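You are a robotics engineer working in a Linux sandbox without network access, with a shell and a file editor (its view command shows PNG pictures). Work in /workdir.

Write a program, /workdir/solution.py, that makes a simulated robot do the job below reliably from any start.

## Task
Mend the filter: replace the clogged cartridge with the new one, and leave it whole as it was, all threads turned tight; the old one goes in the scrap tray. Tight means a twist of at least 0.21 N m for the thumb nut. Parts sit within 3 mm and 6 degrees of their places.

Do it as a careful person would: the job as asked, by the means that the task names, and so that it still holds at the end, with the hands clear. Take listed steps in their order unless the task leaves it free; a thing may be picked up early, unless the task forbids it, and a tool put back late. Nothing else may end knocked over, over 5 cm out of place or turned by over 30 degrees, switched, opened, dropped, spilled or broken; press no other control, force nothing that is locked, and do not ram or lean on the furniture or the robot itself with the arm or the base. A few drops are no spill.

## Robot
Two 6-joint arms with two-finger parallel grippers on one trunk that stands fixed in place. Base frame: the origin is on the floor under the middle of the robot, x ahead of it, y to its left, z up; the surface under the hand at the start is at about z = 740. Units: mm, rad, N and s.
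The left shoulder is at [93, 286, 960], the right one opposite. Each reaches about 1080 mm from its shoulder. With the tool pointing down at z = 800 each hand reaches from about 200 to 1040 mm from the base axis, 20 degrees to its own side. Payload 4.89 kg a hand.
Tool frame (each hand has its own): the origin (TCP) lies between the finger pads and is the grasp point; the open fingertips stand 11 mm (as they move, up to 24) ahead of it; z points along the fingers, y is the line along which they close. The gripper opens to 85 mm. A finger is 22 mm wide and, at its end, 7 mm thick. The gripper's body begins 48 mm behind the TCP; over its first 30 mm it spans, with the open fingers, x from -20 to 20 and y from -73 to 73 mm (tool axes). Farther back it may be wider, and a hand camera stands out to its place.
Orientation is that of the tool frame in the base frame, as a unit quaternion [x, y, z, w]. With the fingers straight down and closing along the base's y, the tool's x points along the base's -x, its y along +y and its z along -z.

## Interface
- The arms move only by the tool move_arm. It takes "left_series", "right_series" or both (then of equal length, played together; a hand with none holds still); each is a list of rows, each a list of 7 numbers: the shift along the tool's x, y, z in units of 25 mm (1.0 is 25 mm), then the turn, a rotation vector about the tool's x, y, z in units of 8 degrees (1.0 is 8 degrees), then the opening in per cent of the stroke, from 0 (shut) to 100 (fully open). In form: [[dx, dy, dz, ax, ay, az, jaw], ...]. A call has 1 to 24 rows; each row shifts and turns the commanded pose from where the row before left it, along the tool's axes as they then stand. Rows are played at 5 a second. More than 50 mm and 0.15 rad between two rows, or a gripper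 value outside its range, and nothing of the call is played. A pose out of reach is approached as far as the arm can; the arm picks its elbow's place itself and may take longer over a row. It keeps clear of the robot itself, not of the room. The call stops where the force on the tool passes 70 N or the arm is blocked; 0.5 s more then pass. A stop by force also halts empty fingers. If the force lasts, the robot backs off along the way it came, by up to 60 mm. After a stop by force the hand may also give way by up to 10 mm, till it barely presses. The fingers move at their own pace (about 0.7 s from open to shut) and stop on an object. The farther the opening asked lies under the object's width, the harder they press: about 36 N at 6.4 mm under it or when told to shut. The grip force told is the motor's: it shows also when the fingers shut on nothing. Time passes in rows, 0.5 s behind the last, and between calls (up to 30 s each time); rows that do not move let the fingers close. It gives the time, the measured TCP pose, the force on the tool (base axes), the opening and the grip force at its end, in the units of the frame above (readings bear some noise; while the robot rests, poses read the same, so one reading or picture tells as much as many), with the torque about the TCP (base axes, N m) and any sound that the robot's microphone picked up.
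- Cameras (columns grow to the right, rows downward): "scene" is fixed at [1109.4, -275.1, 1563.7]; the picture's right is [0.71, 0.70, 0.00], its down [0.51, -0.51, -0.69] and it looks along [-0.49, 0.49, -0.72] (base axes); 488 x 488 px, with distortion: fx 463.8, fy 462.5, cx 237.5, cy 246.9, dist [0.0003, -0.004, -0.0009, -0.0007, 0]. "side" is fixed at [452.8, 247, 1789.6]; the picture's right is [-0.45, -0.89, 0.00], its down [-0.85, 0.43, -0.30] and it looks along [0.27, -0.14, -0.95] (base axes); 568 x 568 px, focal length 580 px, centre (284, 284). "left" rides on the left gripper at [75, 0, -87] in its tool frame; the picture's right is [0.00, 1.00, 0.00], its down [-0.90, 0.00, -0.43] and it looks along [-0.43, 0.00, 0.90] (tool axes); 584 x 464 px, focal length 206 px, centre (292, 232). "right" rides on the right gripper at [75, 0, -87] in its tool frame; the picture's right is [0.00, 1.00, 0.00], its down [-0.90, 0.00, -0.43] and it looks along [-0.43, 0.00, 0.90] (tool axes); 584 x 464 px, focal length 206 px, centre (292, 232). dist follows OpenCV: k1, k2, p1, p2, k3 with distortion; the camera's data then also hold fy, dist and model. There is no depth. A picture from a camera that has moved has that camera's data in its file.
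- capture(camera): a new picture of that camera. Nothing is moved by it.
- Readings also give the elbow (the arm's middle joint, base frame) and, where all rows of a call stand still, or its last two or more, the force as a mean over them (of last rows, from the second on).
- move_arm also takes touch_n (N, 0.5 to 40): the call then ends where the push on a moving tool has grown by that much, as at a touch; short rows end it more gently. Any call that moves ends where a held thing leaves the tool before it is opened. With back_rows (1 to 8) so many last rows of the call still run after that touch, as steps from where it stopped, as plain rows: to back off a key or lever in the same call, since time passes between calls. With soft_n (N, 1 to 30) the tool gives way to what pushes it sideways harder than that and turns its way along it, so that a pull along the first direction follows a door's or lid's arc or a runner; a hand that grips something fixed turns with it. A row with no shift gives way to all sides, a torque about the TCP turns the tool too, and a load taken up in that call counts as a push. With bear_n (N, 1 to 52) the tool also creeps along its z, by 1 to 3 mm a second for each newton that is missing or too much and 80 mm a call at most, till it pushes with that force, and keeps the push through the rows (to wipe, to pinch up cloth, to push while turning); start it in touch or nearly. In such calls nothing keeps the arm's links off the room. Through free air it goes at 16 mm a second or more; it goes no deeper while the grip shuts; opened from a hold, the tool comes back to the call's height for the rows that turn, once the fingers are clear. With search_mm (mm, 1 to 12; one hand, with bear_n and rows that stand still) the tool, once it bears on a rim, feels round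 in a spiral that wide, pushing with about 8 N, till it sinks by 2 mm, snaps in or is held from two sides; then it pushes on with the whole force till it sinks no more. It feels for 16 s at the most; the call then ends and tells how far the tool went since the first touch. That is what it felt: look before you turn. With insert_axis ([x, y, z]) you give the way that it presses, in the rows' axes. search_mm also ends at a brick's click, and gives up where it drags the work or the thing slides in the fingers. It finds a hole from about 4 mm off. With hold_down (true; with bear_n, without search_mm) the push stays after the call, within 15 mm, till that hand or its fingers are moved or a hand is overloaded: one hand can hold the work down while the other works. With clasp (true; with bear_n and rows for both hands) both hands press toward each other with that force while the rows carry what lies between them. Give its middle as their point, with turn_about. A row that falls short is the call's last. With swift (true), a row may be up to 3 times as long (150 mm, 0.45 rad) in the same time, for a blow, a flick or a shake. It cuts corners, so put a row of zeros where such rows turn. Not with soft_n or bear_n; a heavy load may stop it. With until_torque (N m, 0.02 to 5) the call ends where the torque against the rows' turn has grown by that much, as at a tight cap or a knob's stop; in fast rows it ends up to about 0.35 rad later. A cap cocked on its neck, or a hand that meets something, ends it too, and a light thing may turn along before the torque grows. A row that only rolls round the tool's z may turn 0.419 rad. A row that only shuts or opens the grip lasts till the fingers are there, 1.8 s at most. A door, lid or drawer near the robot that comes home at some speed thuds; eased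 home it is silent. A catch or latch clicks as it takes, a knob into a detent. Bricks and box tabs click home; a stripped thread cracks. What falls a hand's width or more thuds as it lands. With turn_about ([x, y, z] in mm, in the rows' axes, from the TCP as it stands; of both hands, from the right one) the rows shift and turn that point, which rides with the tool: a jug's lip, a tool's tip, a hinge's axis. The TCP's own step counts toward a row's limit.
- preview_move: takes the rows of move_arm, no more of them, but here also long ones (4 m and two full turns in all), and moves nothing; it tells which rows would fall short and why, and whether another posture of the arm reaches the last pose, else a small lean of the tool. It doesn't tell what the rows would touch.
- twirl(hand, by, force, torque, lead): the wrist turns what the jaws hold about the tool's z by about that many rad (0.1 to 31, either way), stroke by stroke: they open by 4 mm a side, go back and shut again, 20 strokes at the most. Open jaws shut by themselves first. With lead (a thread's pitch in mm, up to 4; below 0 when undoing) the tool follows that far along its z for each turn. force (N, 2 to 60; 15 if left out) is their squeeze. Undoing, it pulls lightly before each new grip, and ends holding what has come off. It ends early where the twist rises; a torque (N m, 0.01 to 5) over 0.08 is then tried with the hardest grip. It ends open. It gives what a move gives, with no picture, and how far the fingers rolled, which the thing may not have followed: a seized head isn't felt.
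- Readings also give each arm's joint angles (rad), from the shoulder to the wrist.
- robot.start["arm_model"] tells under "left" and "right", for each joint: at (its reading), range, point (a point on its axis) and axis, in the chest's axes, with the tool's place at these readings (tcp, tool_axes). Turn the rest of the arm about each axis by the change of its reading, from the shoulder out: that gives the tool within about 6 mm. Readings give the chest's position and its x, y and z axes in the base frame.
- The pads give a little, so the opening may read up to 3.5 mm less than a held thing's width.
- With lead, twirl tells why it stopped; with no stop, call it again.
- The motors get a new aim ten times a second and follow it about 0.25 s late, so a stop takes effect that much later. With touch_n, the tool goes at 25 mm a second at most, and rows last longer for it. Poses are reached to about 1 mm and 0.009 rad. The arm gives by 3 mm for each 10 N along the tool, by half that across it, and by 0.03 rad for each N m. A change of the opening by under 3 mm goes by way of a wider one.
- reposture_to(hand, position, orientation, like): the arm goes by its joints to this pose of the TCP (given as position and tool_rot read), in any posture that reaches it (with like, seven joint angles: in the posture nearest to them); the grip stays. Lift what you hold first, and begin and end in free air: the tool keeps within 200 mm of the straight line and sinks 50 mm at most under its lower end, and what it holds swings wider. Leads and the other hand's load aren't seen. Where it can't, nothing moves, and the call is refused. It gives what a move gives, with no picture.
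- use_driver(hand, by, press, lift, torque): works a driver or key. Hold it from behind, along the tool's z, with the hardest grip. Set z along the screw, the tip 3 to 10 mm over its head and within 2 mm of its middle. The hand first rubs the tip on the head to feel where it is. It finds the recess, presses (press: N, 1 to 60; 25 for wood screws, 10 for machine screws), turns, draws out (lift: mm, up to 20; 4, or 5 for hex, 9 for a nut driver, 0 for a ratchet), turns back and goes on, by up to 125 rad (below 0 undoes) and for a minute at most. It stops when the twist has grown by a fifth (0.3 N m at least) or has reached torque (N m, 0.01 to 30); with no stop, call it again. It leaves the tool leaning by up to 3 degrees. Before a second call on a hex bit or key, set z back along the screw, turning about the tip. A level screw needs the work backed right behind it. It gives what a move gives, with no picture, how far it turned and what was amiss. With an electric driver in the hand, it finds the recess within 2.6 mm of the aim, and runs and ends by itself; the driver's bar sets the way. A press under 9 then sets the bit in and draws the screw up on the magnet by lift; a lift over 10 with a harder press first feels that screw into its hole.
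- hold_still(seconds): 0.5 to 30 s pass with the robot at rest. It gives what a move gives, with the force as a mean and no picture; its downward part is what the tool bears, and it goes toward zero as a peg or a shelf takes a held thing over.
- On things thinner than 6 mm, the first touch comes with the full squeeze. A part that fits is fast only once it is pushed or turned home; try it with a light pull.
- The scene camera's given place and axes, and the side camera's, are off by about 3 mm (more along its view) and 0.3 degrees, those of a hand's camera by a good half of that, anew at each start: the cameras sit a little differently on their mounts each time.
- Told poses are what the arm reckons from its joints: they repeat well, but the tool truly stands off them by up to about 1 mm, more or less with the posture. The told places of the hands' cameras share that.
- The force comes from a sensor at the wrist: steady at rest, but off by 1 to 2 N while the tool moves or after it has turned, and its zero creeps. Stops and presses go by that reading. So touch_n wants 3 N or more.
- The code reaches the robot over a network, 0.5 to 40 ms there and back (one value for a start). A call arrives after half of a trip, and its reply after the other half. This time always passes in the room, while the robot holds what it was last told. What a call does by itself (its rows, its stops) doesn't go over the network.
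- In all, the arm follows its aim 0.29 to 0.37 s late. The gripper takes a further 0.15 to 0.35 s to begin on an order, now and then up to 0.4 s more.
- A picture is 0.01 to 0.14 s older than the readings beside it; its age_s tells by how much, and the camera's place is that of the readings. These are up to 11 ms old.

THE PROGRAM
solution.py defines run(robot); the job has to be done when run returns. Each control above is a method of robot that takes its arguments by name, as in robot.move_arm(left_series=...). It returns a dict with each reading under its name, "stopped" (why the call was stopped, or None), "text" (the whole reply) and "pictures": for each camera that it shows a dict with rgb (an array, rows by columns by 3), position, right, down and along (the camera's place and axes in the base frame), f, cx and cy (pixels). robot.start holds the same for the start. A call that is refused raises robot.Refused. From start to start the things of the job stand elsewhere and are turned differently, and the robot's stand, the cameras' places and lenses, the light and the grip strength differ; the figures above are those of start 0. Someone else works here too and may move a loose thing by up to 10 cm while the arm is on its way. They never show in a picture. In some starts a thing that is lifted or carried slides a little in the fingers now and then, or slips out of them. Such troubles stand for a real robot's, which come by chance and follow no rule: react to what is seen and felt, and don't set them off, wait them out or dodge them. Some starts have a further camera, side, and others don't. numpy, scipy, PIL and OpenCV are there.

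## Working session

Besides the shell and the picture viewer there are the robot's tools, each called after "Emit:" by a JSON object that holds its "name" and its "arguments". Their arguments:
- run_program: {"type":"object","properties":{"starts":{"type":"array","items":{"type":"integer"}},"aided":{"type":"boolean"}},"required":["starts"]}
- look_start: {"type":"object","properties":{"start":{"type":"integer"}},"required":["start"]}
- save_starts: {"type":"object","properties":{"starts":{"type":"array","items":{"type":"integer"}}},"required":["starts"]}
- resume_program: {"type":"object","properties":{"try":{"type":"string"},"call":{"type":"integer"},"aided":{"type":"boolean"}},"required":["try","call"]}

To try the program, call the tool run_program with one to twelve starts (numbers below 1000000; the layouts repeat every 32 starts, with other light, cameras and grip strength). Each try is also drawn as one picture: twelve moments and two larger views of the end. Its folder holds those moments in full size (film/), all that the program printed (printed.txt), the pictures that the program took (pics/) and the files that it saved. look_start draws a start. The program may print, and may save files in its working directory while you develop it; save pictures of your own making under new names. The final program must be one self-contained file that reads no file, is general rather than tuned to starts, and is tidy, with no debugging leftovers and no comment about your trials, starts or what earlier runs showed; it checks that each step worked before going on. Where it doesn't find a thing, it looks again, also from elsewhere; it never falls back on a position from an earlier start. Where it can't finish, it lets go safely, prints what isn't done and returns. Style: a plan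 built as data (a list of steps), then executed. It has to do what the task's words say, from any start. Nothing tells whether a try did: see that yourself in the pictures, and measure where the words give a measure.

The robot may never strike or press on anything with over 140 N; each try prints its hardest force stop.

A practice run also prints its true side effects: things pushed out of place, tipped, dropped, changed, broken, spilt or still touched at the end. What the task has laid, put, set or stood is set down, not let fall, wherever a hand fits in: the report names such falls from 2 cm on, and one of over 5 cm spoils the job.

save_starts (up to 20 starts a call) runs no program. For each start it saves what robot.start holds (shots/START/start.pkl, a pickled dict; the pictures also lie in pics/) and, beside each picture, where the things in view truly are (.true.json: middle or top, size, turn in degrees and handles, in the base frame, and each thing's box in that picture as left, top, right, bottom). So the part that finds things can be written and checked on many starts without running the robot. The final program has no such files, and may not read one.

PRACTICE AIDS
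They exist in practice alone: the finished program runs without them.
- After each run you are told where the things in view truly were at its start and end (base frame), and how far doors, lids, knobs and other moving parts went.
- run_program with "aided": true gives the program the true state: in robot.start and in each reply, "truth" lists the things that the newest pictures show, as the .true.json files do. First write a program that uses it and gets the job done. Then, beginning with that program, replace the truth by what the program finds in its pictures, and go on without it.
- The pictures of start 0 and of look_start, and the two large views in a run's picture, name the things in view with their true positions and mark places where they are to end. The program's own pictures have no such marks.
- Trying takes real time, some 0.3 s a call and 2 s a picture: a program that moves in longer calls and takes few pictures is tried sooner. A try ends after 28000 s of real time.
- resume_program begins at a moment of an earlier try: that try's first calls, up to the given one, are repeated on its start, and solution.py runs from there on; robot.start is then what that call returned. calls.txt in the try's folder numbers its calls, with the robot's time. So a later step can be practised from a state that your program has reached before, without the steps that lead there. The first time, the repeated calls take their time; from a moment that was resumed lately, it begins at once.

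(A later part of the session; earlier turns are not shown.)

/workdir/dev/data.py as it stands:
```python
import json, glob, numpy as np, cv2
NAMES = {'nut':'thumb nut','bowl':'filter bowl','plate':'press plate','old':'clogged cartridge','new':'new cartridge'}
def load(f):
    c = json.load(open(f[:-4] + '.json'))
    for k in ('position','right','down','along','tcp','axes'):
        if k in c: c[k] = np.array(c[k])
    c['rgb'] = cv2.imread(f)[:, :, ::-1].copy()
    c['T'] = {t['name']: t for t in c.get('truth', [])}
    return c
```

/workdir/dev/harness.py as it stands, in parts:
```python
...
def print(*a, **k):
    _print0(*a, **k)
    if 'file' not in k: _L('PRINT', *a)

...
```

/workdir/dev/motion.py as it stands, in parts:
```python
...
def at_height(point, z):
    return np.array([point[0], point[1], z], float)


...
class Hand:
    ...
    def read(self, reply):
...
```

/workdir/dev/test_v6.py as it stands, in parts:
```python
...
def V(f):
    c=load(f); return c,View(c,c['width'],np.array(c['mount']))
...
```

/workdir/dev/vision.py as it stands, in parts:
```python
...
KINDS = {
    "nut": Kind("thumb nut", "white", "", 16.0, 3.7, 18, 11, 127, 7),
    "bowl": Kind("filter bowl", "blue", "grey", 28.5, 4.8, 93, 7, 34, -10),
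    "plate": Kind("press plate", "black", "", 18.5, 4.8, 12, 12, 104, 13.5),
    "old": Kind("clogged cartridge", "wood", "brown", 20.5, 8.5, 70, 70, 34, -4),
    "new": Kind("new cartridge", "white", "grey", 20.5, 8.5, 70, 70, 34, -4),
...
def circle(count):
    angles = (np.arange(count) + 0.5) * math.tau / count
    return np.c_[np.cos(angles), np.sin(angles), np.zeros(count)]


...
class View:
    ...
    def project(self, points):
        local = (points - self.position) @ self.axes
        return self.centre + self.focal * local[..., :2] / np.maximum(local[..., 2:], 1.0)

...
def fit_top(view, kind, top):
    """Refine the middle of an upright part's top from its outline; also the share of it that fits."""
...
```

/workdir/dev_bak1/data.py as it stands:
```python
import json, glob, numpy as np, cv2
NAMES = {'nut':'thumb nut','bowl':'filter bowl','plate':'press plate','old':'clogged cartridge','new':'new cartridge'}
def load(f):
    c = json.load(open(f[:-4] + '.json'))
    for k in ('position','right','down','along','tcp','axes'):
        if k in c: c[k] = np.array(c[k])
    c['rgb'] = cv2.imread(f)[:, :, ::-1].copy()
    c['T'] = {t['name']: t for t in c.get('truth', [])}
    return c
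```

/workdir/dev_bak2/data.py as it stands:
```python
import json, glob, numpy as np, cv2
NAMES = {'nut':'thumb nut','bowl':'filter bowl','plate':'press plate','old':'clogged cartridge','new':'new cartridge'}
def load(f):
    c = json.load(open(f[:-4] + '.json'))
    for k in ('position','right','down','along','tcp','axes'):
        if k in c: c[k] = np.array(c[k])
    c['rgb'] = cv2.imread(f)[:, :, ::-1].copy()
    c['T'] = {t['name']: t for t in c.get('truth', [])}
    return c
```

```bash
cd /workdir && cat dev/harness.py dev/drops2.py dev/branches.py dev/test_v6.py dev/mont.py; ls runs | tail -30; ls runs/021_start112 | head -30
```

```text
# ---------------- practice harness (logging only) ----------------
import json as _json, functools as _ft, time as _time, traceback as _tb
np.set_printoptions(precision=1, suppress=True, linewidth=220)
_NAMES = {'nut':'thumb nut','bowl':'filter bowl','plate':'press plate','old':'clogged cartridge','new':'new cartridge'}
_log = open('log.txt', 'w'); _S = {'t': 0, 'truth': {}, 'n': 0, 'job': None, 'depth': 0, 'off': None}
def _L(*a): print(f"[{_S['t']:6.1f}]" + ' ' * _S['depth'], *a, file=_log, flush=True)
def _truth(rep):
    t = rep.get('truth') or []
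    for x in (t.get('things', t) if isinstance(t, dict) else t):
        c = np.array(x.get('centre', x.get('top'))); k = x['name']; old = _S['truth'].get(k); job = _S['job']
        held = job and job.hold and _NAMES[job.hold.name] == k
        if old and not held and not old.get('held') and np.linalg.norm(old['c'] - c) > 3.5 and k != 'scrap': _L('TRUE moved', k, old['c'], c, 'tilt', x.get('tilt'))
        _S['truth'][k] = dict(x, c=c, held=held)
_read0 = Hand.read
def _read(self, reply):
    _S['t'] = reply['time']; r = _read0(self, reply); _truth(reply)
    s = reply['stopped']
    if s and 'changed by as much' not in s: _L('stopped:', s[:130], self.position)
    if s and 'blocked' in s: print('BLOCKED', s[:100], self.position)
    if 'as far as the arm can' in reply['text']: print('SHORT', self.position, reply['text'].split('as far as the arm can')[1][:140].split('\n')[0], reply[self.side + '_joint angles'])
    return r
Hand.read = _read
def _wrap(cls, name, after=None):
    f = getattr(cls, name)
    @_ft.wraps(f)
    def g(self, *a, **k):
        _S['depth'] += 1
        try: r = f(self, *a, **k)
        finally: _S['depth'] -= 1
        _L(name, *[x for x in a if not isinstance(x, (View, list))], k or '', '->', after(self, r, *a) if after else r)
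        return r
    setattr(cls, name, g)
def _true_top(name):
    x = _S['truth'].get(_NAMES[name]); return None if x is None else x['c'] + [0, 0, KINDS[name].height / 2]
def _err(name, top):
    t = _true_top(name); return '' if t is None or top is None else f" err {top - t} tilt {_S['truth'][_NAMES[name]]['tilt']}"
_look0 = Job.look
def _look(self):
    rb = self.robot; job = self
    class P:
        def capture(_, camera):
            rep = rb.capture(camera=camera); _truth(rep); c = rep['pictures'][camera]; _S['n'] += 1
            f = f"v{_S['n']:03d}"; cv2.imwrite(f + '.png', c['rgb'][:, :, ::-1])
            _json.dump({**{k: (v.tolist() if hasattr(v, 'tolist') else v) for k, v in c.items() if k != 'rgb'}, 'tcp': job.hand.position.tolist(), 'axes': job.hand.axes.tolist(), 'width': job.hand.width, 'mount': job.hand.mount.tolist(), 'table': job.table, 'truth': rep.get('truth') or []}, open(f + '.json', 'w'))
            return rep
    self.robot = P()
    try: v = _look0(self)
    finally: self.robot = rb
    h = self.hand
    _L(f"look v{_S['n']:03d}", h.side[0], h.position, np.degrees([h.yaw, h.lean]).round(), (f"{self.hold.name} w{h.width} slide {self.hold.slide:.1f}" + _err(self.hold.name, self.held_top())) if self.hold else '')
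    return v
Job.look = _look
_wrap(Job, 'spot', lambda s, r, name, *a: f"{r}" + _err(name, r))
for _n in ('choose_grip',): _wrap(Job, _n, lambda s, r, *a: np.degrees(r).round())
for _n in ('sink', 'nut_top', 'release', 'shift', 'change_hands', 'find_on_rod', 'spot_fallen', 'plan_turn', 'scrap'): _wrap(Job, _n)
_wrap(Job, 'look_in_tray', lambda s, r: (s.tray, r))
_wrap(Job, 'find_filter', lambda s, r: s.rod)
_wrap(Job, 'note_things', lambda s, r: (s.tray, s.top, math.degrees(s.filter_heading)))
_wrap(Job, 'gauge_filter', lambda s, r: (s.rod, round(s.table, 1), s.hand.mount[:3], np.degrees(s.hand.mount[3:]).round(2)))
_wrap(Hand, 'swing'); _wrap(Job, 'turning_height', lambda s, r, *a: r - s.table)
_wrap(Hand, 'search', lambda s, r: (print('search', end='; '), s.position)[1])
_wrap(Hand, 'twirl', lambda s, r: (r, s.position, s.width))
_init0 = Job.__init__
def _init(self, robot): _init0(self, robot); _S['job'] = self; _truth(robot.start)
Job.__init__ = _init
_print0 = print
def print(*a, **k):
    _print0(*a, **k)
    if 'file' not in k: _L('PRINT', *a)

def attempt(text, action, *arguments):
    try:
        action(*arguments); return True
    except Exception as trouble:
        print(f"{text}: {trouble}")
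        if not isinstance(trouble, Setback): print(_tb.format_exc()[-600:])
        return False

_plan_of_drops = {}
_lift0 = Job.lift
def _lift(self):
    name = self.hold.name; rng = _S['rng']; hand = self.hand
    at_rod = apart(hand.aim, self.rod) < 20
    key = (name, at_rod)
    if _plan_of_drops.get(key):
        mode = _plan_of_drops[key].pop(0)
        if mode == 'straight':
            self.move(hand.aim + UP * rng.uniform(15, 125 if name in ('old', 'bowl') or not at_rod else 35), step=10)
        else:
            _lift0(self)
            place = hand.aim[:2] if not at_rod else self.rod + (rng.uniform(-170, -110), rng.uniform(-60, 120))
            self.travel(at_height(place, self.clear_height()), rng.uniform(-1.0, 1.0) * (apart(place, hand.chain.base) < 820), rng.uniform(0.6, 0.68))
            self.move(at_height(place, self.table + KINDS[name].height + rng.uniform(25, 70)), touch=8)
        hand.grip(2 * KINDS[name].radius + 12); hand.rest(0.7); hand.move(hand.aim + 30 * UP); hand.grip(0)
        if abs(hand.lean) > 0.5: hand.move(hand.aim + 40 * UP)
        print(f'[forced {mode} drop of {name}]', end=' ')
        self.check_hold()
    return _lift0(self)
Job.lift = _lift
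_run0 = run
def run(robot):
    rng = _S['rng'] = np.random.default_rng(int(robot.start['pictures']['left']['rgb'].sum()) % 100000)
    pick = lambda *o: list(o[rng.integers(len(o))])
    _plan_of_drops.update({('bowl', True): pick(['straight'], ['straight'], ['tilt']), ('old', True): pick(['straight'], ['tilt']), ('plate', True): pick([], ['straight']),
        ('new', False): pick(['tilt'], ['tilt', 'straight']), ('bowl', False): pick(['tilt'], ['tilt', 'straight'])})
    _run0(robot)

_run0 = run
def run(robot):
    global LEANS
    x = robot.start['left_position'][0]
    near = lambda *xs: any(abs(x - a) < 0.6 for a in xs)
    if near(574.4, 544.8, 553.8):
        print('[no leans]'); LEANS = LEANS[:1]
    elif near(493.0, 569.0):
        print('[right hand]'); f0 = Job.find_filter
        def f(self): f0(self); self.change_hands()
        Job.find_filter = f
    else:
        print('[tighten fails once]'); t0 = Job.tighten; n = []
        def t(self):
            t0(self); n.append(1)
            if len(n) == 1: raise Setback('forced')
        Job.tighten = t
    _run0(robot)
import sys,glob,json,re,pickle,time; sys.path.insert(0,'/workdir/dev')
exec(''.join(open(f'/workdir/dev/{n}.py').read() for n in('head','motion','vision','job')))
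from data import *
np.set_printoptions(precision=1, suppress=True, linewidth=200)
class R: start=pickle.load(open('shots/0/start.pkl','rb'))
def V(f):
    c=load(f); return c,View(c,c['width'],np.array(c['mount']))
def mk(d,upto):
    job=Job(R); T={}
    for n in range(1,upto+1): T.update(load(f'{d}/v{n:03d}.png')['T']) if n<14 or n>upto-12 else None
    job.rod=np.array(load(f'{d}/v012.png')['T']['filter bowl']['centre'][:2]); job.filter_heading=math.pi/2; job.tray=np.array(T['scrap']['top'][:2])
    for k,l in NAMES.items():
        if l not in T: continue
        c=np.array(T[l]['centre'])
        if apart(c,job.rod)>10: job.place[k]='table'; job.top[k]=c+UP*KINDS[k].height/2
    return job,T
if 'fall' in sys.argv:
  items=[(d,name,int(v)-1) for d in sorted(glob.glob('runs/016*')) for name,v in re.findall(r'(\w+) v(\d+) lean',open(d+'/printed.txt').read()) if name not in('plate','nut')]+[('runs/015_start42','bowl',80)]
  for d,name,n in items:
    job,T=mk(d,n); c,view=V(f'{d}/v{n:03d}.png'); t=c['T'][NAMES[name]]; ce=np.array(t['centre'])
    up=job.spot(name,view,ce); t0=time.time(); f=job.spot_fallen(name,view,ce,200); txt=''
    if up is None and f:
        job.place[name]='lost'
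        try:
            a,b=job.plan_turn(name,*f,view); txt=f"pick {a[0]} {np.degrees(a[1:])} put {b[0]} {np.degrees(b[1:])} {time.time()-t0:.1f}s"
        except Setback as e: txt=str(e)
    print(d[-2:],name,t['tilt'],ce,'up',None if up is None else (up-ce)[:2],'fallen',f and (f[0]-ce[:2],f[1]),txt)
if 'reg' in sys.argv:
  bad=n=0
  for d in sorted(glob.glob('runs/013*')+glob.glob('runs/015*')):
    v=None
    for l in open(d+'/log.txt'):
        m=re.search(r'look (v\d+)',l)
        if m: v=m[1]; first=True
        m=re.search(r'spot (\w+) \[([^\]]*)\]\s+-> (\S+)',l)
        if m and first:
            first=False; job=Job(R); job.rod=np.array(load(f'{d}/v012.png')['T']['filter bowl']['centre'][:2]); c,view=V(f'{d}/{v}.png')
            g=np.array([float(x) for x in m[2].split()]); top=job.spot(m[1],view,g); t=c['T'].get(NAMES[m[1]]); n+=1
            if (top is None)!=(m[3]=='None') or (top is not None and t and apart(top,t['centre'])>3): print(d,v,m[1],top,t and t['centre'],m[3])
  print(n,'checked')
  for d in sorted(glob.glob('runs/01[356]*')):
    c,view=V(f'{d}/v004.png'); rod=np.array(load(f'{d}/v012.png')['T']['filter bowl']['centre'][:2])
    p,s=match_rings([view],FILTER_RINGS,740,rod,40,1.5); vs=[V(f'{d}/v{k:03d}.png')[1] for k in range(1,12)]
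    tp,ts=match_tray(vs,740,rod,600); T={}; [T.update(load(f'{d}/v{k:03d}.png')['T']) for k in range(1,12)]
    print(f"{s:.2f}/{apart(p,rod):.0f}/{math.degrees(match_boxes(vs,FILTER_BOXES,765,rod,5)[2]):.0f}/{ts:.2f}/{apart(tp,T['scrap']['top']):.0f}",end=' ')
import sys
from PIL import Image
# usage: mont.py out cols scale x0 y0 x1 y1 files...
out, cols, sc = sys.argv[1], int(sys.argv[2]), float(sys.argv[3])
box = tuple(map(int, sys.argv[4:8])); fs = sys.argv[8:]
w, h = int((box[2]-box[0])*sc), int((box[3]-box[1])*sc)
W = Image.new('RGB', (w*cols, h*((len(fs)+cols-1)//cols)))
for i, f in enumerate(fs): W.paste(Image.open(f).convert('RGB').crop(box).resize((w,h), Image.LANCZOS), ((i%cols)*w, (i//cols)*h))
W.save(out)
017_start102
017_start104
017_start107
017_start110
017_start113
017_start96
017_start98
018_start96
019_start102
019_start104
019_start107
019_start113
019_start115
019_start117
019_start96
019_start98
020_start102
020_start108
020_start114
020_start115
020_start116
020_start97
020_start98
020_start99
021_start100
021_start103
021_start112
021_start116
021_start117
021_start96
calls.txt
film
film.png
log.txt
pics
printed.txt
solution.py
v001.json
v001.png
v002.json
v002.png
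v003.json
v003.png
v004.json
v004.png
v005.json
v005.png
v006.json
v006.png
v007.json
v007.png
v008.json
v008.png
v009.json
v009.png
v010.json
v010.png
v011.json
v011.png
v012.json
```

```bash
cd /workdir && cut -c1-220 runs/021_start112/log.txt | head -220 | tail -150
```

```text
[ 459.9]  release table  -> None
[ 459.9] shift bowl table  -> None
[ 459.9]  choose_grip plate [859.9  99.9 855.2] table  -> [0. 0.]
[ 467.5]  look v039 l [860.1  99.5 868.4] [0. 0.] plate w36.8 slide 0.8 err [-0.1 -0.5 -1.5] tilt 0
[ 470.5]  look v040 l [860.   99.7 925.5] [0. 0.] plate w36.8 slide 0.5 err [-0.2 -0.3 -1.1] tilt 0
[ 475.0]  look v041 l [770.9 359.8 926.5] [0. 0.] plate w36.8 slide 0.8 err [-0.3 -0.2 -1.4] tilt 0
[ 484.9]   look v042 l [770.3 360.3 764.3] [ 0. -0.] plate w36.8 slide 0.5 err [ 0.1  0.3 -1.3] tilt 0
[ 484.9]  sink [769.9 359.9 751.2]  -> -0.5007310691775047
[ 488.4]  release table  -> None
[ 488.4] shift plate table  -> None
[ 493.9]   look v043 l [ 799.     4.6 1050.8] [120.   0.] 
[ 493.9]  look_in_tray  -> (array([889.9, -95.1]), False)
[ 493.9]   choose_grip old [859.9  99.9 843.2] tray  -> [ 0. 25.]
[ 516.2]   look v044 l [859.3  99.8 839.3] [ 0. 25.] old w39.9 slide -0.2 err [-0.1 -0.2 -0.6] tilt 0
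[ 520.5]   look v045 l [859.2  99.8 965.6] [ 0. 25.] old w39.9 slide 0.5 err [-0.2 -0.2 -1. ] tilt 0
[ 524.2]   look v046 l [889.7 -95.  965.6] [ 0. 25.] old w39.9 slide 2.8 err [ 1.3 -0.  -1.3] tilt 3
[ 533.6]    look v047 l [890.3 -94.4 813.2] [ 0. 25.] old w39.9 slide 2.8 err [ 0.9 -0.4 -0.7] tilt 3
[ 533.6]   sink [889.9 -95.1 813.2]  -> 1.149685884452083
[ 537.0]   release tray  -> None
[ 537.0]  shift old tray  -> None
[ 544.8]   look v048 l [ 801.8    1.1 1052.2] [120.   0.] 
[ 544.8]  look_in_tray  -> (array([886.9, -95.1]), True)
[ 544.8] scrap old  -> None
[ 547.9]  look v049 l [903.1 114.6 932.2] [120.   0.] 
[ 547.9]  spot new [967.9  37.9 809.2]  -> [969.6  36.7 809.2] err [ 0.6 -0.3 -0.8] tilt 0
[ 547.9]  spot bowl [840.4 259.9 831.1]  -> [840.9 258.2 832.2] err [ 0.9 -1.8 -1.3] tilt 0
[ 547.9]  spot plate [770.1 360.3 750.7]  -> None
[ 547.9]  choose_grip new [969.6  36.7 809.2] rod  -> [ 0. 25.]
[ 561.6]  look v050 l [969.7  36.6 846.8] [ 0. 25.] 
[ 567.0]  look v051 l [969.9  36.5 805.7] [ 0. 25.] new w41.2 slide 0.2 err [ 0.8 -0.5 -1.1] tilt 0
[ 572.2]  look v052 l [970.1  36.1 966.2] [ 0. 25.] new w40.7 slide 0.2 err [ 1.  -0.9 -1.6] tilt 1
[ 575.4]  look v053 l [860.4 100.8 967. ] [ 0. 25.] new w40.7 slide 0.5 err [ 0.3 -0.2 -1. ] tilt 1
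[ 586.9]   look v054 l [859.9  99.8 839.9] [-0. 25.] new w40.7 slide 0.2 err [ 0.8 -0.2 -0.9] tilt 0
[ 586.9]  sink [859.9  99.9 843.2] 0.0  -> -0.05028509562214367
[ 590.2]  release rod  -> None
[ 590.2] shift new rod  -> None
[ 594.2]  look v055 l [845.1 359.9 931.8] [0. 0.] 
[ 594.2]  spot plate [770.1 360.3 750.7]  -> [770.6 360.  751.2] err [ 0.6  0.  -0.8] tilt 0
[ 594.2]  spot nut [719.3 249.9 754.2]  -> [720.5 250.3 757.2] err [ 0.5  0.3 -0.8] tilt 180
[ 594.2]  choose_grip plate [770.6 360.  751.2] rod  -> [0. 0.]
[ 604.2]  look v056 l [770.8 360.6 789.3] [0. 0.] 
[ 611.5]  look v057 l [771.1 360.6 764.8] [0. 0.] plate w36.8 slide 0.5 err [ 0.5 -0.5 -1.3] tilt 0
[ 616.6]  look v058 l [770.  360.5 926.1] [0. 0.] plate w36.8 slide 0.5 err [ 0.4 -0.6 -1. ] tilt 0
[ 621.1]  look v059 l [860.2 100.4 926.3] [0. 0.] plate w36.8 slide 1.0 err [ 0.6 -0.7 -2.3] tilt 0
[ 628.2]   look v060 l [860.5  99.5 868.5] [0. 0.] plate w36.8 slide 0.5 err [-0.1  0.4 -1.6] tilt 0
[ 628.2]  sink [859.9  99.9 855.2] 0.0  -> -0.8019741411482073
[ 630.8]  release rod  -> None
[ 630.8] shift plate rod  -> None
[ 633.5]  look v061 l [915.5 258.4 932.4] [0. 0.] 
[ 633.5]  spot bowl [840.9 258.2 832.2]  -> [840.1 259.8 832.2] err [ 0.1 -0.2 -1.3] tilt 0
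[ 633.5]  choose_grip bowl [840.1 259.8 832.2] rod  -> [0. 0.]
[ 640.0]  look v062 l [839.9 259.9 870.5] [0. 0.] 
[ 645.7]  look v063 l [840.  259.7 822.1] [0. 0.] bowl w56.7 slide 0.8 err [-0.2 -0.3 -2.1] tilt 0
[ 650.8]  look v064 l [839.6 259.6 983.4] [0. 0.] bowl w56.7 slide 0.5 err [-0.6 -0.4 -1.5] tilt 0
[ 654.4]  look v065 l [860.7  99.8 983. ] [0. 0.] bowl w56.7 slide 0.5 err [-0.5 -0.2 -0.9] tilt 0
[ 664.3]   look v066 l [859.9  99.5 863.4] [-0. -0.] bowl w56.7 slide 7.8 err [-0.3 -0.5 -1.8] tilt 0
[ 664.3]  sink [859.9  99.9 866.2] 0.0  -> -0.45120526451137266
[ 667.2]  release rod  -> None
[ 667.2] shift bowl rod  -> None
[ 669.9]  look v067 l [795.2 249.9 931.7] [0. 0.] 
[ 669.9]  spot nut [720.5 250.3 757.2]  -> [720.2 249.9 757.2] err [ 0.2 -0.1 -0.8] tilt 180
[ 669.9]  choose_grip nut [720.2 249.9 757.2] rod  -> [0. 0.]
[ 679.4]  look v068 l [720.5 249.7 795.3] [0. 0.] 
[ 687.0]  look v069 l [720.2 250.  764.4] [0. 0.] nut w33.2 slide 4.2 err [-0.  0. -5.] tilt 180
[ 692.1]  look v070 l [719.7 250.2 929.4] [0. 0.] nut w33.2 slide 4.5 err [-0.5  0.2 -5.3] tilt 180
[ 696.1]  look v071 l [859.6  99.6 929.8] [0. 0.] nut w33.2 slide 4.2 err [-0.6 -0.4 -5.6] tilt 180
[ 703.7]   look v072 l [860.  100.5 896.2] [0. 0.] nut w33.2 slide 4.2 err [-0.2  0.5 -5.2] tilt 180
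[ 703.7]  sink [859.9  99.9 884.2] 7.0  -> -inf
[ 705.6]   look v073 l [860.  100.5 896.2] [0. 0.] nut w33.2 slide 4.2 err [-0.2  0.5 -5.2] tilt 180
[ 705.6]  sink [859.9  99.9 884.2] 7.0  -> -inf
[ 707.6]   look v074 l [860.  100.5 896.2] [0. 0.] nut w33.2 slide 4.2 err [-0.2  0.5 -5.2] tilt 180
[ 707.6]  sink [859.9  99.9 884.2] 7.0  -> -inf
[ 709.5]   look v075 l [860.1 100.3 897.5] [0. 0.] nut w33.2 slide 2.5 err [-0.1  0.3 -3.2] tilt 180
[ 709.5]  sink [859.9  99.9 884.2] 7.0  -> -inf
[ 709.5] PRINT put the thumb nut on the filter: the thumb nut doesn't go down onto its seat
[ 712.1] look v076 l [859.7 100.3 927.7] [0. 0.] nut w33.2 slide 4.2 err [-0.5  0.3 -5.7] tilt 180
[ 715.6] look v077 l [769.8 249.2 929.4] [0. 0.] nut w33.2 slide 4.5 err [-0.4  0.2 -5.3] tilt 180
[ 725.9]  look v078 l [770.4 249.5 764.3] [0. 0.] nut w33.2 slide 4.5 err [-0.8  0.5 -5.4] tilt 180
[ 725.9] sink [769.9 249.9 757.2]  -> -4.600000000000023
[ 727.9]  look v079 l [770.5 249.5 764.3] [0. 0.] nut w33.2 slide 4.5 err [-0.7  0.5 -5.4] tilt 180
[ 727.9] sink [769.9 249.9 757.2]  -> -inf
[ 729.8]  look v080 l [770.5 249.5 764.3] [0. 0.] nut w33.2 slide 4.5 err [-0.7  0.5 -5.4] tilt 180
[ 729.8] sink [769.9 249.9 757.2]  -> -inf
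[ 729.8] PRINT set down what is held: the thumb nut didn't come to stand on the table
[ 734.9] look v081 l [769.5 249.7 929. ] [0. 0.] nut w33.2 slide 4.2 err [-0.7 -0.3 -5.4] tilt 180
[ 736.9] look v082 l [769.5 249.7 929. ] [0. 0.] nut w33.2 slide 4.2 err [-0.7 -0.3 -4.4] tilt 180
[ 747.1]  look v083 l [769.7 249.5 764.1] [0. 0.] nut w33.2 slide 3.8 err [-0.5 -0.5 -4.8] tilt 180
[ 747.1] sink [769.9 249.9 757.2]  -> -4.0499999999999545
[ 749.2]  look v084 l [769.7 249.5 764.1] [0. 0.] nut w33.2 slide 3.8 err [-0.5 -0.5 -4.8] tilt 180
[ 749.2] sink [769.9 249.9 757.2]  -> -4.0499999999999545
[ 751.4]  look v085 l [769.7 249.5 764.1] [0. 0.] nut w33.2 slide 3.8 err [-0.5 -0.5 -4.8] tilt 180
[ 751.4] sink [769.9 249.9 757.2]  -> -4.0499999999999545
[ 751.4] PRINT set down what is held: the thumb nut didn't come to stand on the table
[ 756.2] release lost  -> None
[ 760.5]  find_on_rod nut  -> None
[ 773.3]  look v086 l [844.5 250.7 932.5] [0. 0.] 
[ 773.3]  spot nut [769.5 249.5 753.2]  -> [769.9 249.6 757.2] err [-0.1 -0.4 -0.8] tilt 180
[ 773.3]  choose_grip nut [769.9 249.6 757.2] rod  -> [0. 0.]
[ 782.2]  look v087 l [770.1 249.9 795.4] [0. 0.] 
[ 789.6]  look v088 l [770.  249.9 764.2] [0. 0.] nut w33.2 slide 3.8 err [-0.4 -0.1 -4.6] tilt 180
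[ 794.7]  look v089 l [769.6 249.9 929.2] [0. 0.] nut w33.2 slide 4.2 err [-0.8 -0.1 -5.1] tilt 180
[ 798.3]  look v090 l [860.8  99.7 928.8] [0. 0.] nut w33.2 slide 4.0 err [-0.6 -0.3 -5.2] tilt 180
[ 805.9]   look v091 l [860.3 100.  896.3] [0. 0.] nut w33.2 slide 4.0 err [-0.1 -0.  -4.7] tilt 180
[ 805.9]  sink [859.9  99.9 884.2] 7.0  -> -inf
[ 807.8]   look v092 l [860.3 100.  896.2] [0. 0.] nut w33.2 slide 3.8 err [-0.1 -0.  -4.6] tilt 180
[ 807.8]  sink [859.9  99.9 884.2] 7.0  -> -inf
[ 809.8]   look v093 l [860.3 100.  896.2] [0. 0.] nut w33.2 slide 4.0 err [-0.1 -0.  -4.8] tilt 180
[ 809.8]  sink [859.9  99.9 884.2] 7.0  -> -inf
[ 811.7]   look v094 l [860.3 100.  896.2] [0. 0.] nut w33.2 slide 3.8 err [-0.1 -0.  -4.6] tilt 180
[ 811.7]  sink [859.9  99.9 884.2] 7.0  -> -inf
[ 811.7] PRINT put the thumb nut on the filter: the thumb nut doesn't go down onto its seat
[ 814.3] look v095 l [859.7 100.1 929.1] [0. 0.] nut w33.2 slide 4.0 err [-0.7  0.1 -4.9] tilt 180
[ 817.8] look v096 l [769.8 249.3 929. ] [0. 0.] nut w33.2 slide 4.0 err [-0.6  0.3 -5. ] tilt 180
[ 828.1]  look v097 l [769.8 249.1 764.1] [0. 0.] nut w33.2 slide 3.8 err [-0.6  0.1 -4.7] tilt 180
[ 828.1] sink [769.9 249.9 757.2]  -> -3.8505309673680586
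[ 830.4]  look v098 l [769.9 249.1 764.1] [0. 0.] nut w33.2 slide 3.8 err [-0.5  0.1 -4.7] tilt 180
[ 830.4] sink [769.9 249.9 757.2]  -> -3.8505309673680586
[ 832.7]  look v099 l [769.9 249.1 764.1] [0. 0.] nut w33.2 slide 3.8 err [-0.5  0.1 -4.7] tilt 180
[ 832.7] sink [769.9 249.9 757.2]  -> -3.8505309673680586
[ 832.7] PRINT set down what is held: the thumb nut didn't come to stand on the table
[ 837.9] look v100 l [770.  248.6 928.7] [0. 0.] nut w33.2 slide 4.0 err [-0.5 -0.4 -5.3] tilt 179
[ 839.8] look v101 l [770.3 248.7 928.8] [0. 0.] nut w33.2 slide 4.0 err [-0.2 -0.3 -5.2] tilt 179
[ 850.0]  look v102 l [770.  250.1 764.5] [-0. -0.] nut w33.2 slide 4.0 err [-0.5  0.1 -4.5] tilt 179
[ 850.0] sink [769.9 249.9 757.2]  -> -3.697786532587088
[ 852.4]  look v103 l [770.1 250.  764.3] [0. 0.] nut w33.2 slide 4.2 err [-0.3 -0.  -5. ] tilt 180
[ 852.4] sink [769.9 249.9 757.2]  -> -4.150530967368127
[ 854.5]  look v104 l [770.2 250.  764.3] [0. 0.] nut w33.2 slide 4.2 err [-0.2 -0.  -5. ] tilt 180
[ 854.5] sink [769.9 249.9 757.2]  -> -4.150530967368127
[ 854.5] PRINT set down what is held: the thumb nut didn't come to stand on the table
[ 859.1] release lost  -> None
[ 863.7]  find_on_rod nut  -> None
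[ 876.5]  look v105 l [844.6 250.4 932.1] [0. 0.] 
[ 876.5]  spot nut [769.8 250.  753. ]  -> [770.1 249.7 757.2] err [ 0.1 -0.3 -0.8] tilt 180
[ 876.5]  choose_grip nut [770.1 249.7 757.2] rod  -> [0. 0.]
[ 886.1]  look v106 l [769.9 250.3 795.3] [0. 0.] 
[ 893.6]  look v107 l [769.1 249.6 764.6] [0. 0.] nut w33.2 slide 4.2 err [-0.3 -0.4 -5.1] tilt 180
[ 898.8]  look v108 l [769.6 249.2 929. ] [0. 0.] nut w33.2 slide 4.0 err [-0.8 -0.8 -5.4] tilt 180
[ 902.3]  look v109 l [859.4 100.4 928.3] [0. 0.] nut w33.2 slide 4.0 err [ 0.  -0.6 -5.1] tilt 180
[ 907.4]   look v110 l [859.5  99.9 896.5] [0. 0.] nut w33.2 slide 4.0 err [-0.9 -0.1 -4.9] tilt 180
[ 907.4]  sink [859.9  99.9 884.2] 7.0  -> -inf
[ 909.3]   look v111 l [859.5  99.9 896.5] [0. 0.] nut w33.2 slide 4.0 err [-0.9 -0.1 -4.9] tilt 180
[ 909.3]  sink [859.9  99.9 884.2] 7.0  -> -inf
[ 911.3]   look v112 l [859.5  99.9 896.5] [0. 0.] nut w33.2 slide 4.0 err [-0.9 -0.1 -4.9] tilt 180
[ 911.3]  sink [859.9  99.9 884.2] 7.0  -> -inf
[ 913.2]   look v113 l [859.5  99.9 896.5] [0. 0.] nut w33.2 slide 4.0 err [-0.9 -0.1 -4.9] tilt 180
[ 913.2]  sink [859.9  99.9 884.2] 7.0  -> -inf
[ 913.2] PRINT put the thumb nut on the filter: the thumb nut doesn't go down onto its seat
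[ 915.8] look v114 l [859.6 100.1 929.5] [0. 0.] nut w33.2 slide 4.0 err [-0.8  0.1 -4.9] tilt 180
[ 919.4] look v115 l [769.9 249.8 929.7] [0. 0.] nut w33.2 slide 4.5 err [-0.5 -0.2 -5.2] tilt 180
[ 929.2]  look v116 l [770.  250.7 764.4] [0. 0.] nut w33.2 slide 4.0 err [-0.4 -0.3 -5. ] tilt 180
```

```bash
cd /workdir && grep -n "nut" runs/021_start96/log.txt | cut -c1-170 | head -40; grep -n -B1 -A3 "spot nut" runs/021_start96/log.txt | cut -c1-150 | tail -20
```

```text
14:[  69.8]  nut_top  -> [810.1 199.7 885.3]
17:[  79.5]  nut_top  -> [810.1 199.7 885.2]
18:[ 286.8]   TRUE moved thumb nut [810. 200. 881.] [810. 200. 889.] tilt 1
21:[ 287.8]  look v012 l [810.3 199.3 906.5] [149.  -0.] nut w32.8 slide 1.0 err [ 0.3 -0.7  0.5] tilt 1
22:[ 290.3]  look v013 l [810.  199.4 927.7] [149.  -0.] nut w32.8 slide 1.0 err [-0.  -0.6  0.7] tilt 1
23:[ 296.4]  look v014 l [599.9 329.2 927. ] [ 0. -0.] nut w32.8 slide 1.2 err [-0.1  0.2  0.8] tilt 1
24:[ 306.0]   look v015 l [599.9 329.3 767. ] [ 0. -0.] nut w32.8 slide 1.0 err [-0.1  0.3  1. ] tilt 1
27:[ 309.8] shift nut table  -> None
91:[ 546.7]  spot nut [599.9 329.3 759. ]  -> [600.  329.  758.3] err [-0.  -0.   0.3] tilt 0
92:[ 546.7]  choose_grip nut [600.  329.  758.3] rod  -> [0. 0.]
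94:[ 563.8]  look v050 l [600.4 328.7 765.2] [0. 0.] nut w32.8 slide -0.5 err [ 0.  -0.3  0.8] tilt 1
95:[ 569.1]  look v051 l [600.1 329.  924.9] [0. 0.] nut w32.8 slide -0.5 err [-0.3 -0.   0.5] tilt 1
96:[ 573.6]  look v052 l [810.5 200.5 925.7] [0. 0.] nut w32.8 slide 0.0 err [ 0.1 -0.5  0.8] tilt 1
97:[ 579.6]   look v053 l [810.3 199.6 899.5] [-0. -0.] nut w32.8 slide -0.8 err [-0.1 -0.4  1.4] tilt 0
99:[ 582.6] shift nut rod  -> None
102:[ 766.7] nut_top  -> [810.1 199.7 885.1]
103:[ 766.7] PRINT turn the thumb nut tight: forced
104:[ 789.1]  nut_top  -> [810.1 199.7 885.3]
105:[1010.5]   TRUE moved thumb nut [810. 200. 883.] [810. 200. 888.] tilt 0
108:[1011.5]  look v054 l [810.3 199.7 905.7] [142.  -0.] nut w32.8 slide 1.0 err [ 0.3 -0.3  0.7] tilt 0
109:[1014.0]  look v055 l [810.1 199.8 927.4] [142.   0.] nut w32.8 slide 1.2 err [ 0.1 -0.2  0.1] tilt 0
110:[1019.9]  look v056 l [620.  349.6 927.2] [0. 0.] nut w32.8 slide 1.0 err [ 0.  -0.4  0.2] tilt 0
111:[1029.8]   look v057 l [619.9 349.5 766.5] [0. 0.] nut w32.8 slide 1.5 err [-0.1  0.5  0. ] tilt 0
114:[1033.8] shift nut table  -> None
135:[1106.5]  spot nut [619.9 349.5 758. ]  -> [619.9 348.8 758.3] err [-0.1 -0.2  0.3] tilt 0
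136:[1106.5]  choose_grip nut [619.9 348.8 758.3] rod  -> [0. 0.]
138:[1120.8]  look v070 l [620.3 349.2 765.2] [0. 0.] nut w32.8 slide 0.2 err [-0.   0.2  0.1] tilt 1
139:[1126.1]  look v071 l [619.5 348.9 926.8] [0. 0.] nut w32.8 slide -0.2 err [ 0.2 -0.1  0.2] tilt 1
140:[1130.7]  look v072 l [810.4 198.6 927.2] [0. 0.] nut w32.8 slide 0.5 err [ 0.1 -0.4 -0.2] tilt 0
141:[1138.5]   look v073 l [810.6 199.8 899.6] [-0.  0.] nut w32.8 slide -0.2 err [ 0.3 -0.2  0.9] tilt 0
143:[1140.9] shift nut rod  -> None
146:[1326.3] nut_top  -> [810.1 199.7 885. ]
90-[ 546.7]  look v048 l [674.7 329.4 932.3] [0. 0.] 
91:[ 546.7]  spot nut [599.9 329.3 759. ]  -> [600.  329.  758.3] err [-0.  -0.   0.3] tilt 0
92-[ 546.7]  choose_grip nut [600.  329.  758.3] rod  -> [0. 0.]
93-[ 556.5]  look v049 l [600.  328.9 796.4] [0. 0.] 
94-[ 563.8]  look v050 l [600.4 328.7 765.2] [0. 0.] nut w32.8 slide -0.5 err [ 0.  -0.3  0.8] tilt 1
--
134-[1106.5]  look v068 l [695.3 350.1 933. ] [0. 0.] 
135:[1106.5]  spot nut [619.9 349.5 758. ]  -> [619.9 348.8 758.3] err [-0.1 -0.2  0.3] tilt 0
136-[1106.5]  choose_grip nut [619.9 348.8 758.3] rod  -> [0. 0.]
137-[1115.7]  look v069 l [619.8 348.7 796.4] [0. 0.] 
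138-[1120.8]  look v070 l [620.3 349.2 765.2] [0. 0.] nut w32.8 slide 0.2 err [-0.   0.2  0.1] tilt 1
```

```bash
cd /workdir && sed -n 20,70p runs/021_start112/log.txt | cut -c1-200
```

```text
[ 274.6]  twirl {'by': -31, 'lead': -1.25} -> ('it has come off its thread and is still held', array([859.7,  99.9, 905.7]), 32.8)
[ 275.6]  look v012 l [859.7  99.9 905.6] [140.   0.] nut w32.8 slide 2.5 err [-0.3 -0.1 -1.9] tilt 2
[ 278.0]  look v013 l [859.8  99.7 927.1] [140.   0.] nut w32.8 slide 2.2 err [-0.2 -0.3 -1.1] tilt 2
[ 282.7] PRINT put the thumb nut aside: the thumb nut slipped out of the fingers
[ 283.6] stopped: stopped in row 1 (left hand): the held thing left the tool; the commanded pose is now the measured one [680.4 249.2 927.2]
[ 286.8]  find_on_rod nut  -> None
[ 299.2]  look v014 l [755.5 249.3 932.2] [0. 0.] 
[ 299.2]  spot nut [680.4 249.3 739.2]  -> None
[ 301.7]  look v015 l [ 755.3  249.2 1052.4] [0. 0.] 
[ 301.7]  spot nut [680.4 249.3 739.2]  -> None
[ 303.7]  look v016 l [ 755.2  249.1 1052.4] [0. 0.] 
[ 303.7]  spot_fallen nut [680.4 249.3 739.2] 200  -> None
[ 306.0]  look v017 l [ 840.   289.6 1052.3] [0. 0.] 
[ 308.5]  look v018 l [ 843.   152.8 1052.1] [0. 0.] 
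[ 311.4]  look v019 l [ 766.6  -37.4 1052.5] [0. 0.] 
[ 313.8]  look v020 l [ 745.1   -3.1 1052. ] [0. 0.] 
[ 313.8]  spot nut [669.9  -2.6]  -> [669.1  -2.5 757.2] err [-0.9  0.5 -0.8] tilt 180
[ 321.2]  look v021 l [744.3  -2.8 932.1] [0. 0.] 
[ 321.2]  spot nut [669.1  -2.5 757.2]  -> [669.2  -2.6 757.2] err [-0.8  0.4 -0.8] tilt 180
[ 321.2]  choose_grip nut [669.2  -2.6 757.2] table  -> [0. 0.]
[ 330.8]  look v022 l [669.   -3.1 795.3] [0. 0.] 
[ 338.3]  look v023 l [668.1  -3.6 764.4] [0. 0.] nut w32.8 slide 3.0 err [-1.4 -0.6 -3.8] tilt 180
[ 343.5] PRINT put the thumb nut aside: the thumb nut slipped out of the fingers
[ 344.2] stopped: stopped in row 1 (left hand): the held thing left the tool; the commanded pose is now the measured one [668.1  -3.1 927.6]
[ 347.9]  find_on_rod nut  -> None
[ 362.6]  look v024 l [743.1  -4.  932.4] [0. 0.] 
[ 362.6]  spot nut [668.   -3.1 739.2]  -> [664.8  -9.  757.2] err [-0.2  0.  -0.8] tilt 180
[ 362.6]  choose_grip nut [664.8  -9.  757.2] table  -> [0. 0.]
[ 372.2]  look v025 l [664.1  -9.1 795.5] [0. 0.] 
[ 377.0]  look v026 l [664.4  -9.1 764. ] [0. 0.] nut w33.2 slide 4.0 err [-0.8 -0.1 -4.8] tilt 180
[ 382.2]  look v027 l [664.2  -9.3 929.1] [0. 0.] nut w33.2 slide 3.8 err [-1.  -0.3 -4.5] tilt 180
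[ 386.7]  look v028 l [700.6 249.6 929.5] [0. 0.] nut w33.2 slide 4.0 err [-0.6 -0.4 -4.3] tilt 180
[ 396.6]   look v029 l [701.  249.9 764.3] [ 0. -0.] nut w33.2 slide 3.8 err [-1.2 -0.1 -4.3] tilt 180
[ 396.6]  sink [699.9 249.9 757.2]  -> -3.4501636169655967
[ 398.9]   look v030 l [700.9 249.9 764.3] [0. 0.] nut w33.2 slide 3.8 err [-1.3 -0.1 -4.3] tilt 180
[ 398.9]  sink [699.9 249.9 757.2]  -> -3.4501636169655967
[ 401.1]   look v031 l [700.9 249.9 764.3] [0. 0.] nut w33.2 slide 3.8 err [-1.3 -0.1 -4.3] tilt 180
[ 401.1]  sink [699.9 249.9 757.2]  -> -3.450566542040974
[ 401.1] PRINT put the thumb nut aside: the thumb nut didn't come to stand on the table
[ 406.3] look v032 l [701.  250.6 929.2] [0. 0.] nut w33.2 slide 4.0 err [-1.2 -0.4 -4.6] tilt 180
[ 408.3] look v033 l [720.2 250.4 928.8] [0. 0.] nut w33.2 slide 3.8 err [-1.   0.4 -4.8] tilt 180
[ 418.2]  look v034 l [719.5 249.9 764.3] [-0.  0.] nut w33.2 slide 3.2 err [-0.7 -0.1 -3.8] tilt 180
[ 418.2] sink [719.9 249.9 757.2]  -> -2.9508334566118037
[ 422.0] release table  -> None
[ 426.2] shift nut table  -> None
[ 426.2]  choose_grip bowl [859.9  99.9 866.2] table  -> [0. 0.]
[ 438.6]  look v035 l [860.1 100.5 855.2] [0. 0.] bowl w56.7 slide 1.5 err [-0.1 -0.5 -2.8] tilt 0
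[ 443.0]  look v036 l [860.3 100.1 984. ] [0. 0.] bowl w56.7 slide 1.2 err [ 0.1  0.1 -1.8] tilt 0
[ 446.5]  look v037 l [841.  259.2 983.8] [0. 0.] bowl w56.7 slide 1.0 err [-0.2 -0.8 -1.7] tilt 0
[ 456.5]   look v038 l [840.6 259.9 821.4] [ 0. -0.] bowl w56.7 slide 1.2 err [ 0.4 -0.1 -2.4] tilt 0
[ 456.5]  sink [839.9 259.9 832.2]  -> -1.0500219989818333
```

```bash
cd /workdir && A=runs/021_start96; B=runs/021_start112; python3 dev/mont.py /tmp/m1.png 3 3 222 130 362 280 $A/v048.png $A/v049.png $A/v050.png $B/v067.png $B/v068.png $B/v069.png
```

```text
(no output)
```

View /tmp/m1.png

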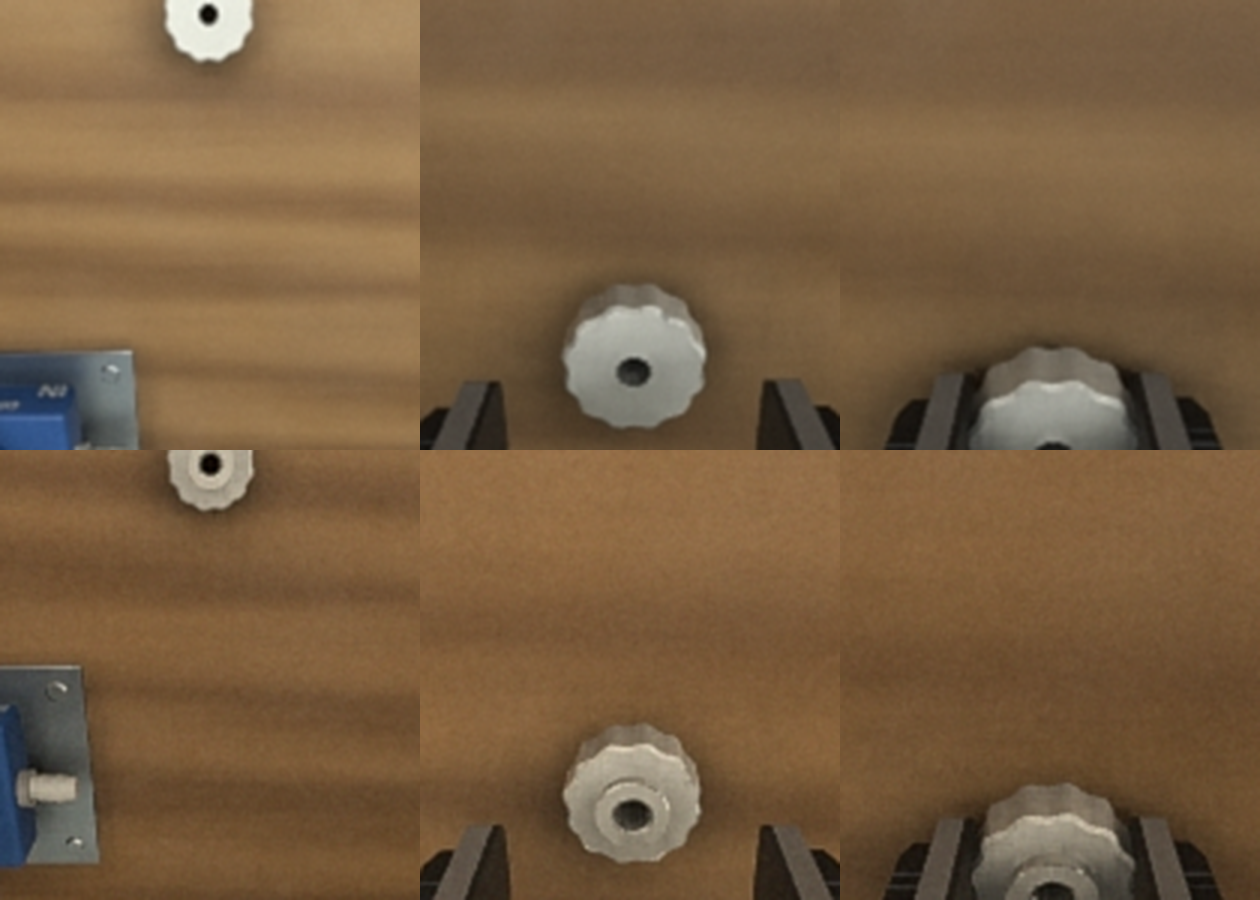

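```bash
cd /workdir && cat > /tmp/ov.py <<'E'
import sys; sys.argv=['x']; exec(open('/workdir/dev/test_v6.py').read())
ims=[]
for f,rings in (('runs/021_start96/v049.png',[(18,16.5),(6,16.5),(18,3.7)]),('runs/021_start112/v068.png',[(12,16.5),(0,16.5),(18,8),(12,8),(18,3.7)])):
    c,v=V(f); t=np.array(c['T']['thumb nut']['centre']); print(t,c['T']['thumb nut'])
    top=at_height(t,c['table']+18); print(fit_top(v,KINDS['nut'],top))
    p=v.project(top); x0,y0=int(p[0])-40,int(p[1])-45
    im=cv2.resize(cv2.imread(f)[y0:y0+80,x0:x0+80],None,fx=8,fy=8,interpolation=cv2.INTER_CUBIC)
    for z,r in rings:
        for q in v.project(at_height(t,c['table']+z)+r*circle(40)):
            cv2.circle(im,(int((q[0]-x0+.5)*8),int((q[1]-y0+.5)*8)),1,(0,0,255) if z==18 else (255,0,0),-1)
    ims.append(im)
cv2.imwrite('/tmp/m1.png',np.hstack(ims))
E
python3 /tmp/ov.py
```

```text
[600. 329. 749.] {'name': 'thumb nut', 'centre': [600.0, 329.0, 749.0], 'size': [33.0, 33.0, 18.0], 'yaw': -90.0, 'tilt': 0, 'foot_top_z': [740.0, 758.0]}
(array([600.1, 329.6, 758.3]), 0.9499315619468689)
[720. 250. 749.] {'name': 'thumb nut', 'centre': [720.0, 250.0, 749.0], 'size': [33.0, 33.0, 18.0], 'yaw': 64.0, 'tilt': 180, 'foot_top_z': [740.0, 758.0]}
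(array([719.7, 250. , 757.2]), 0.8958333134651184)
```

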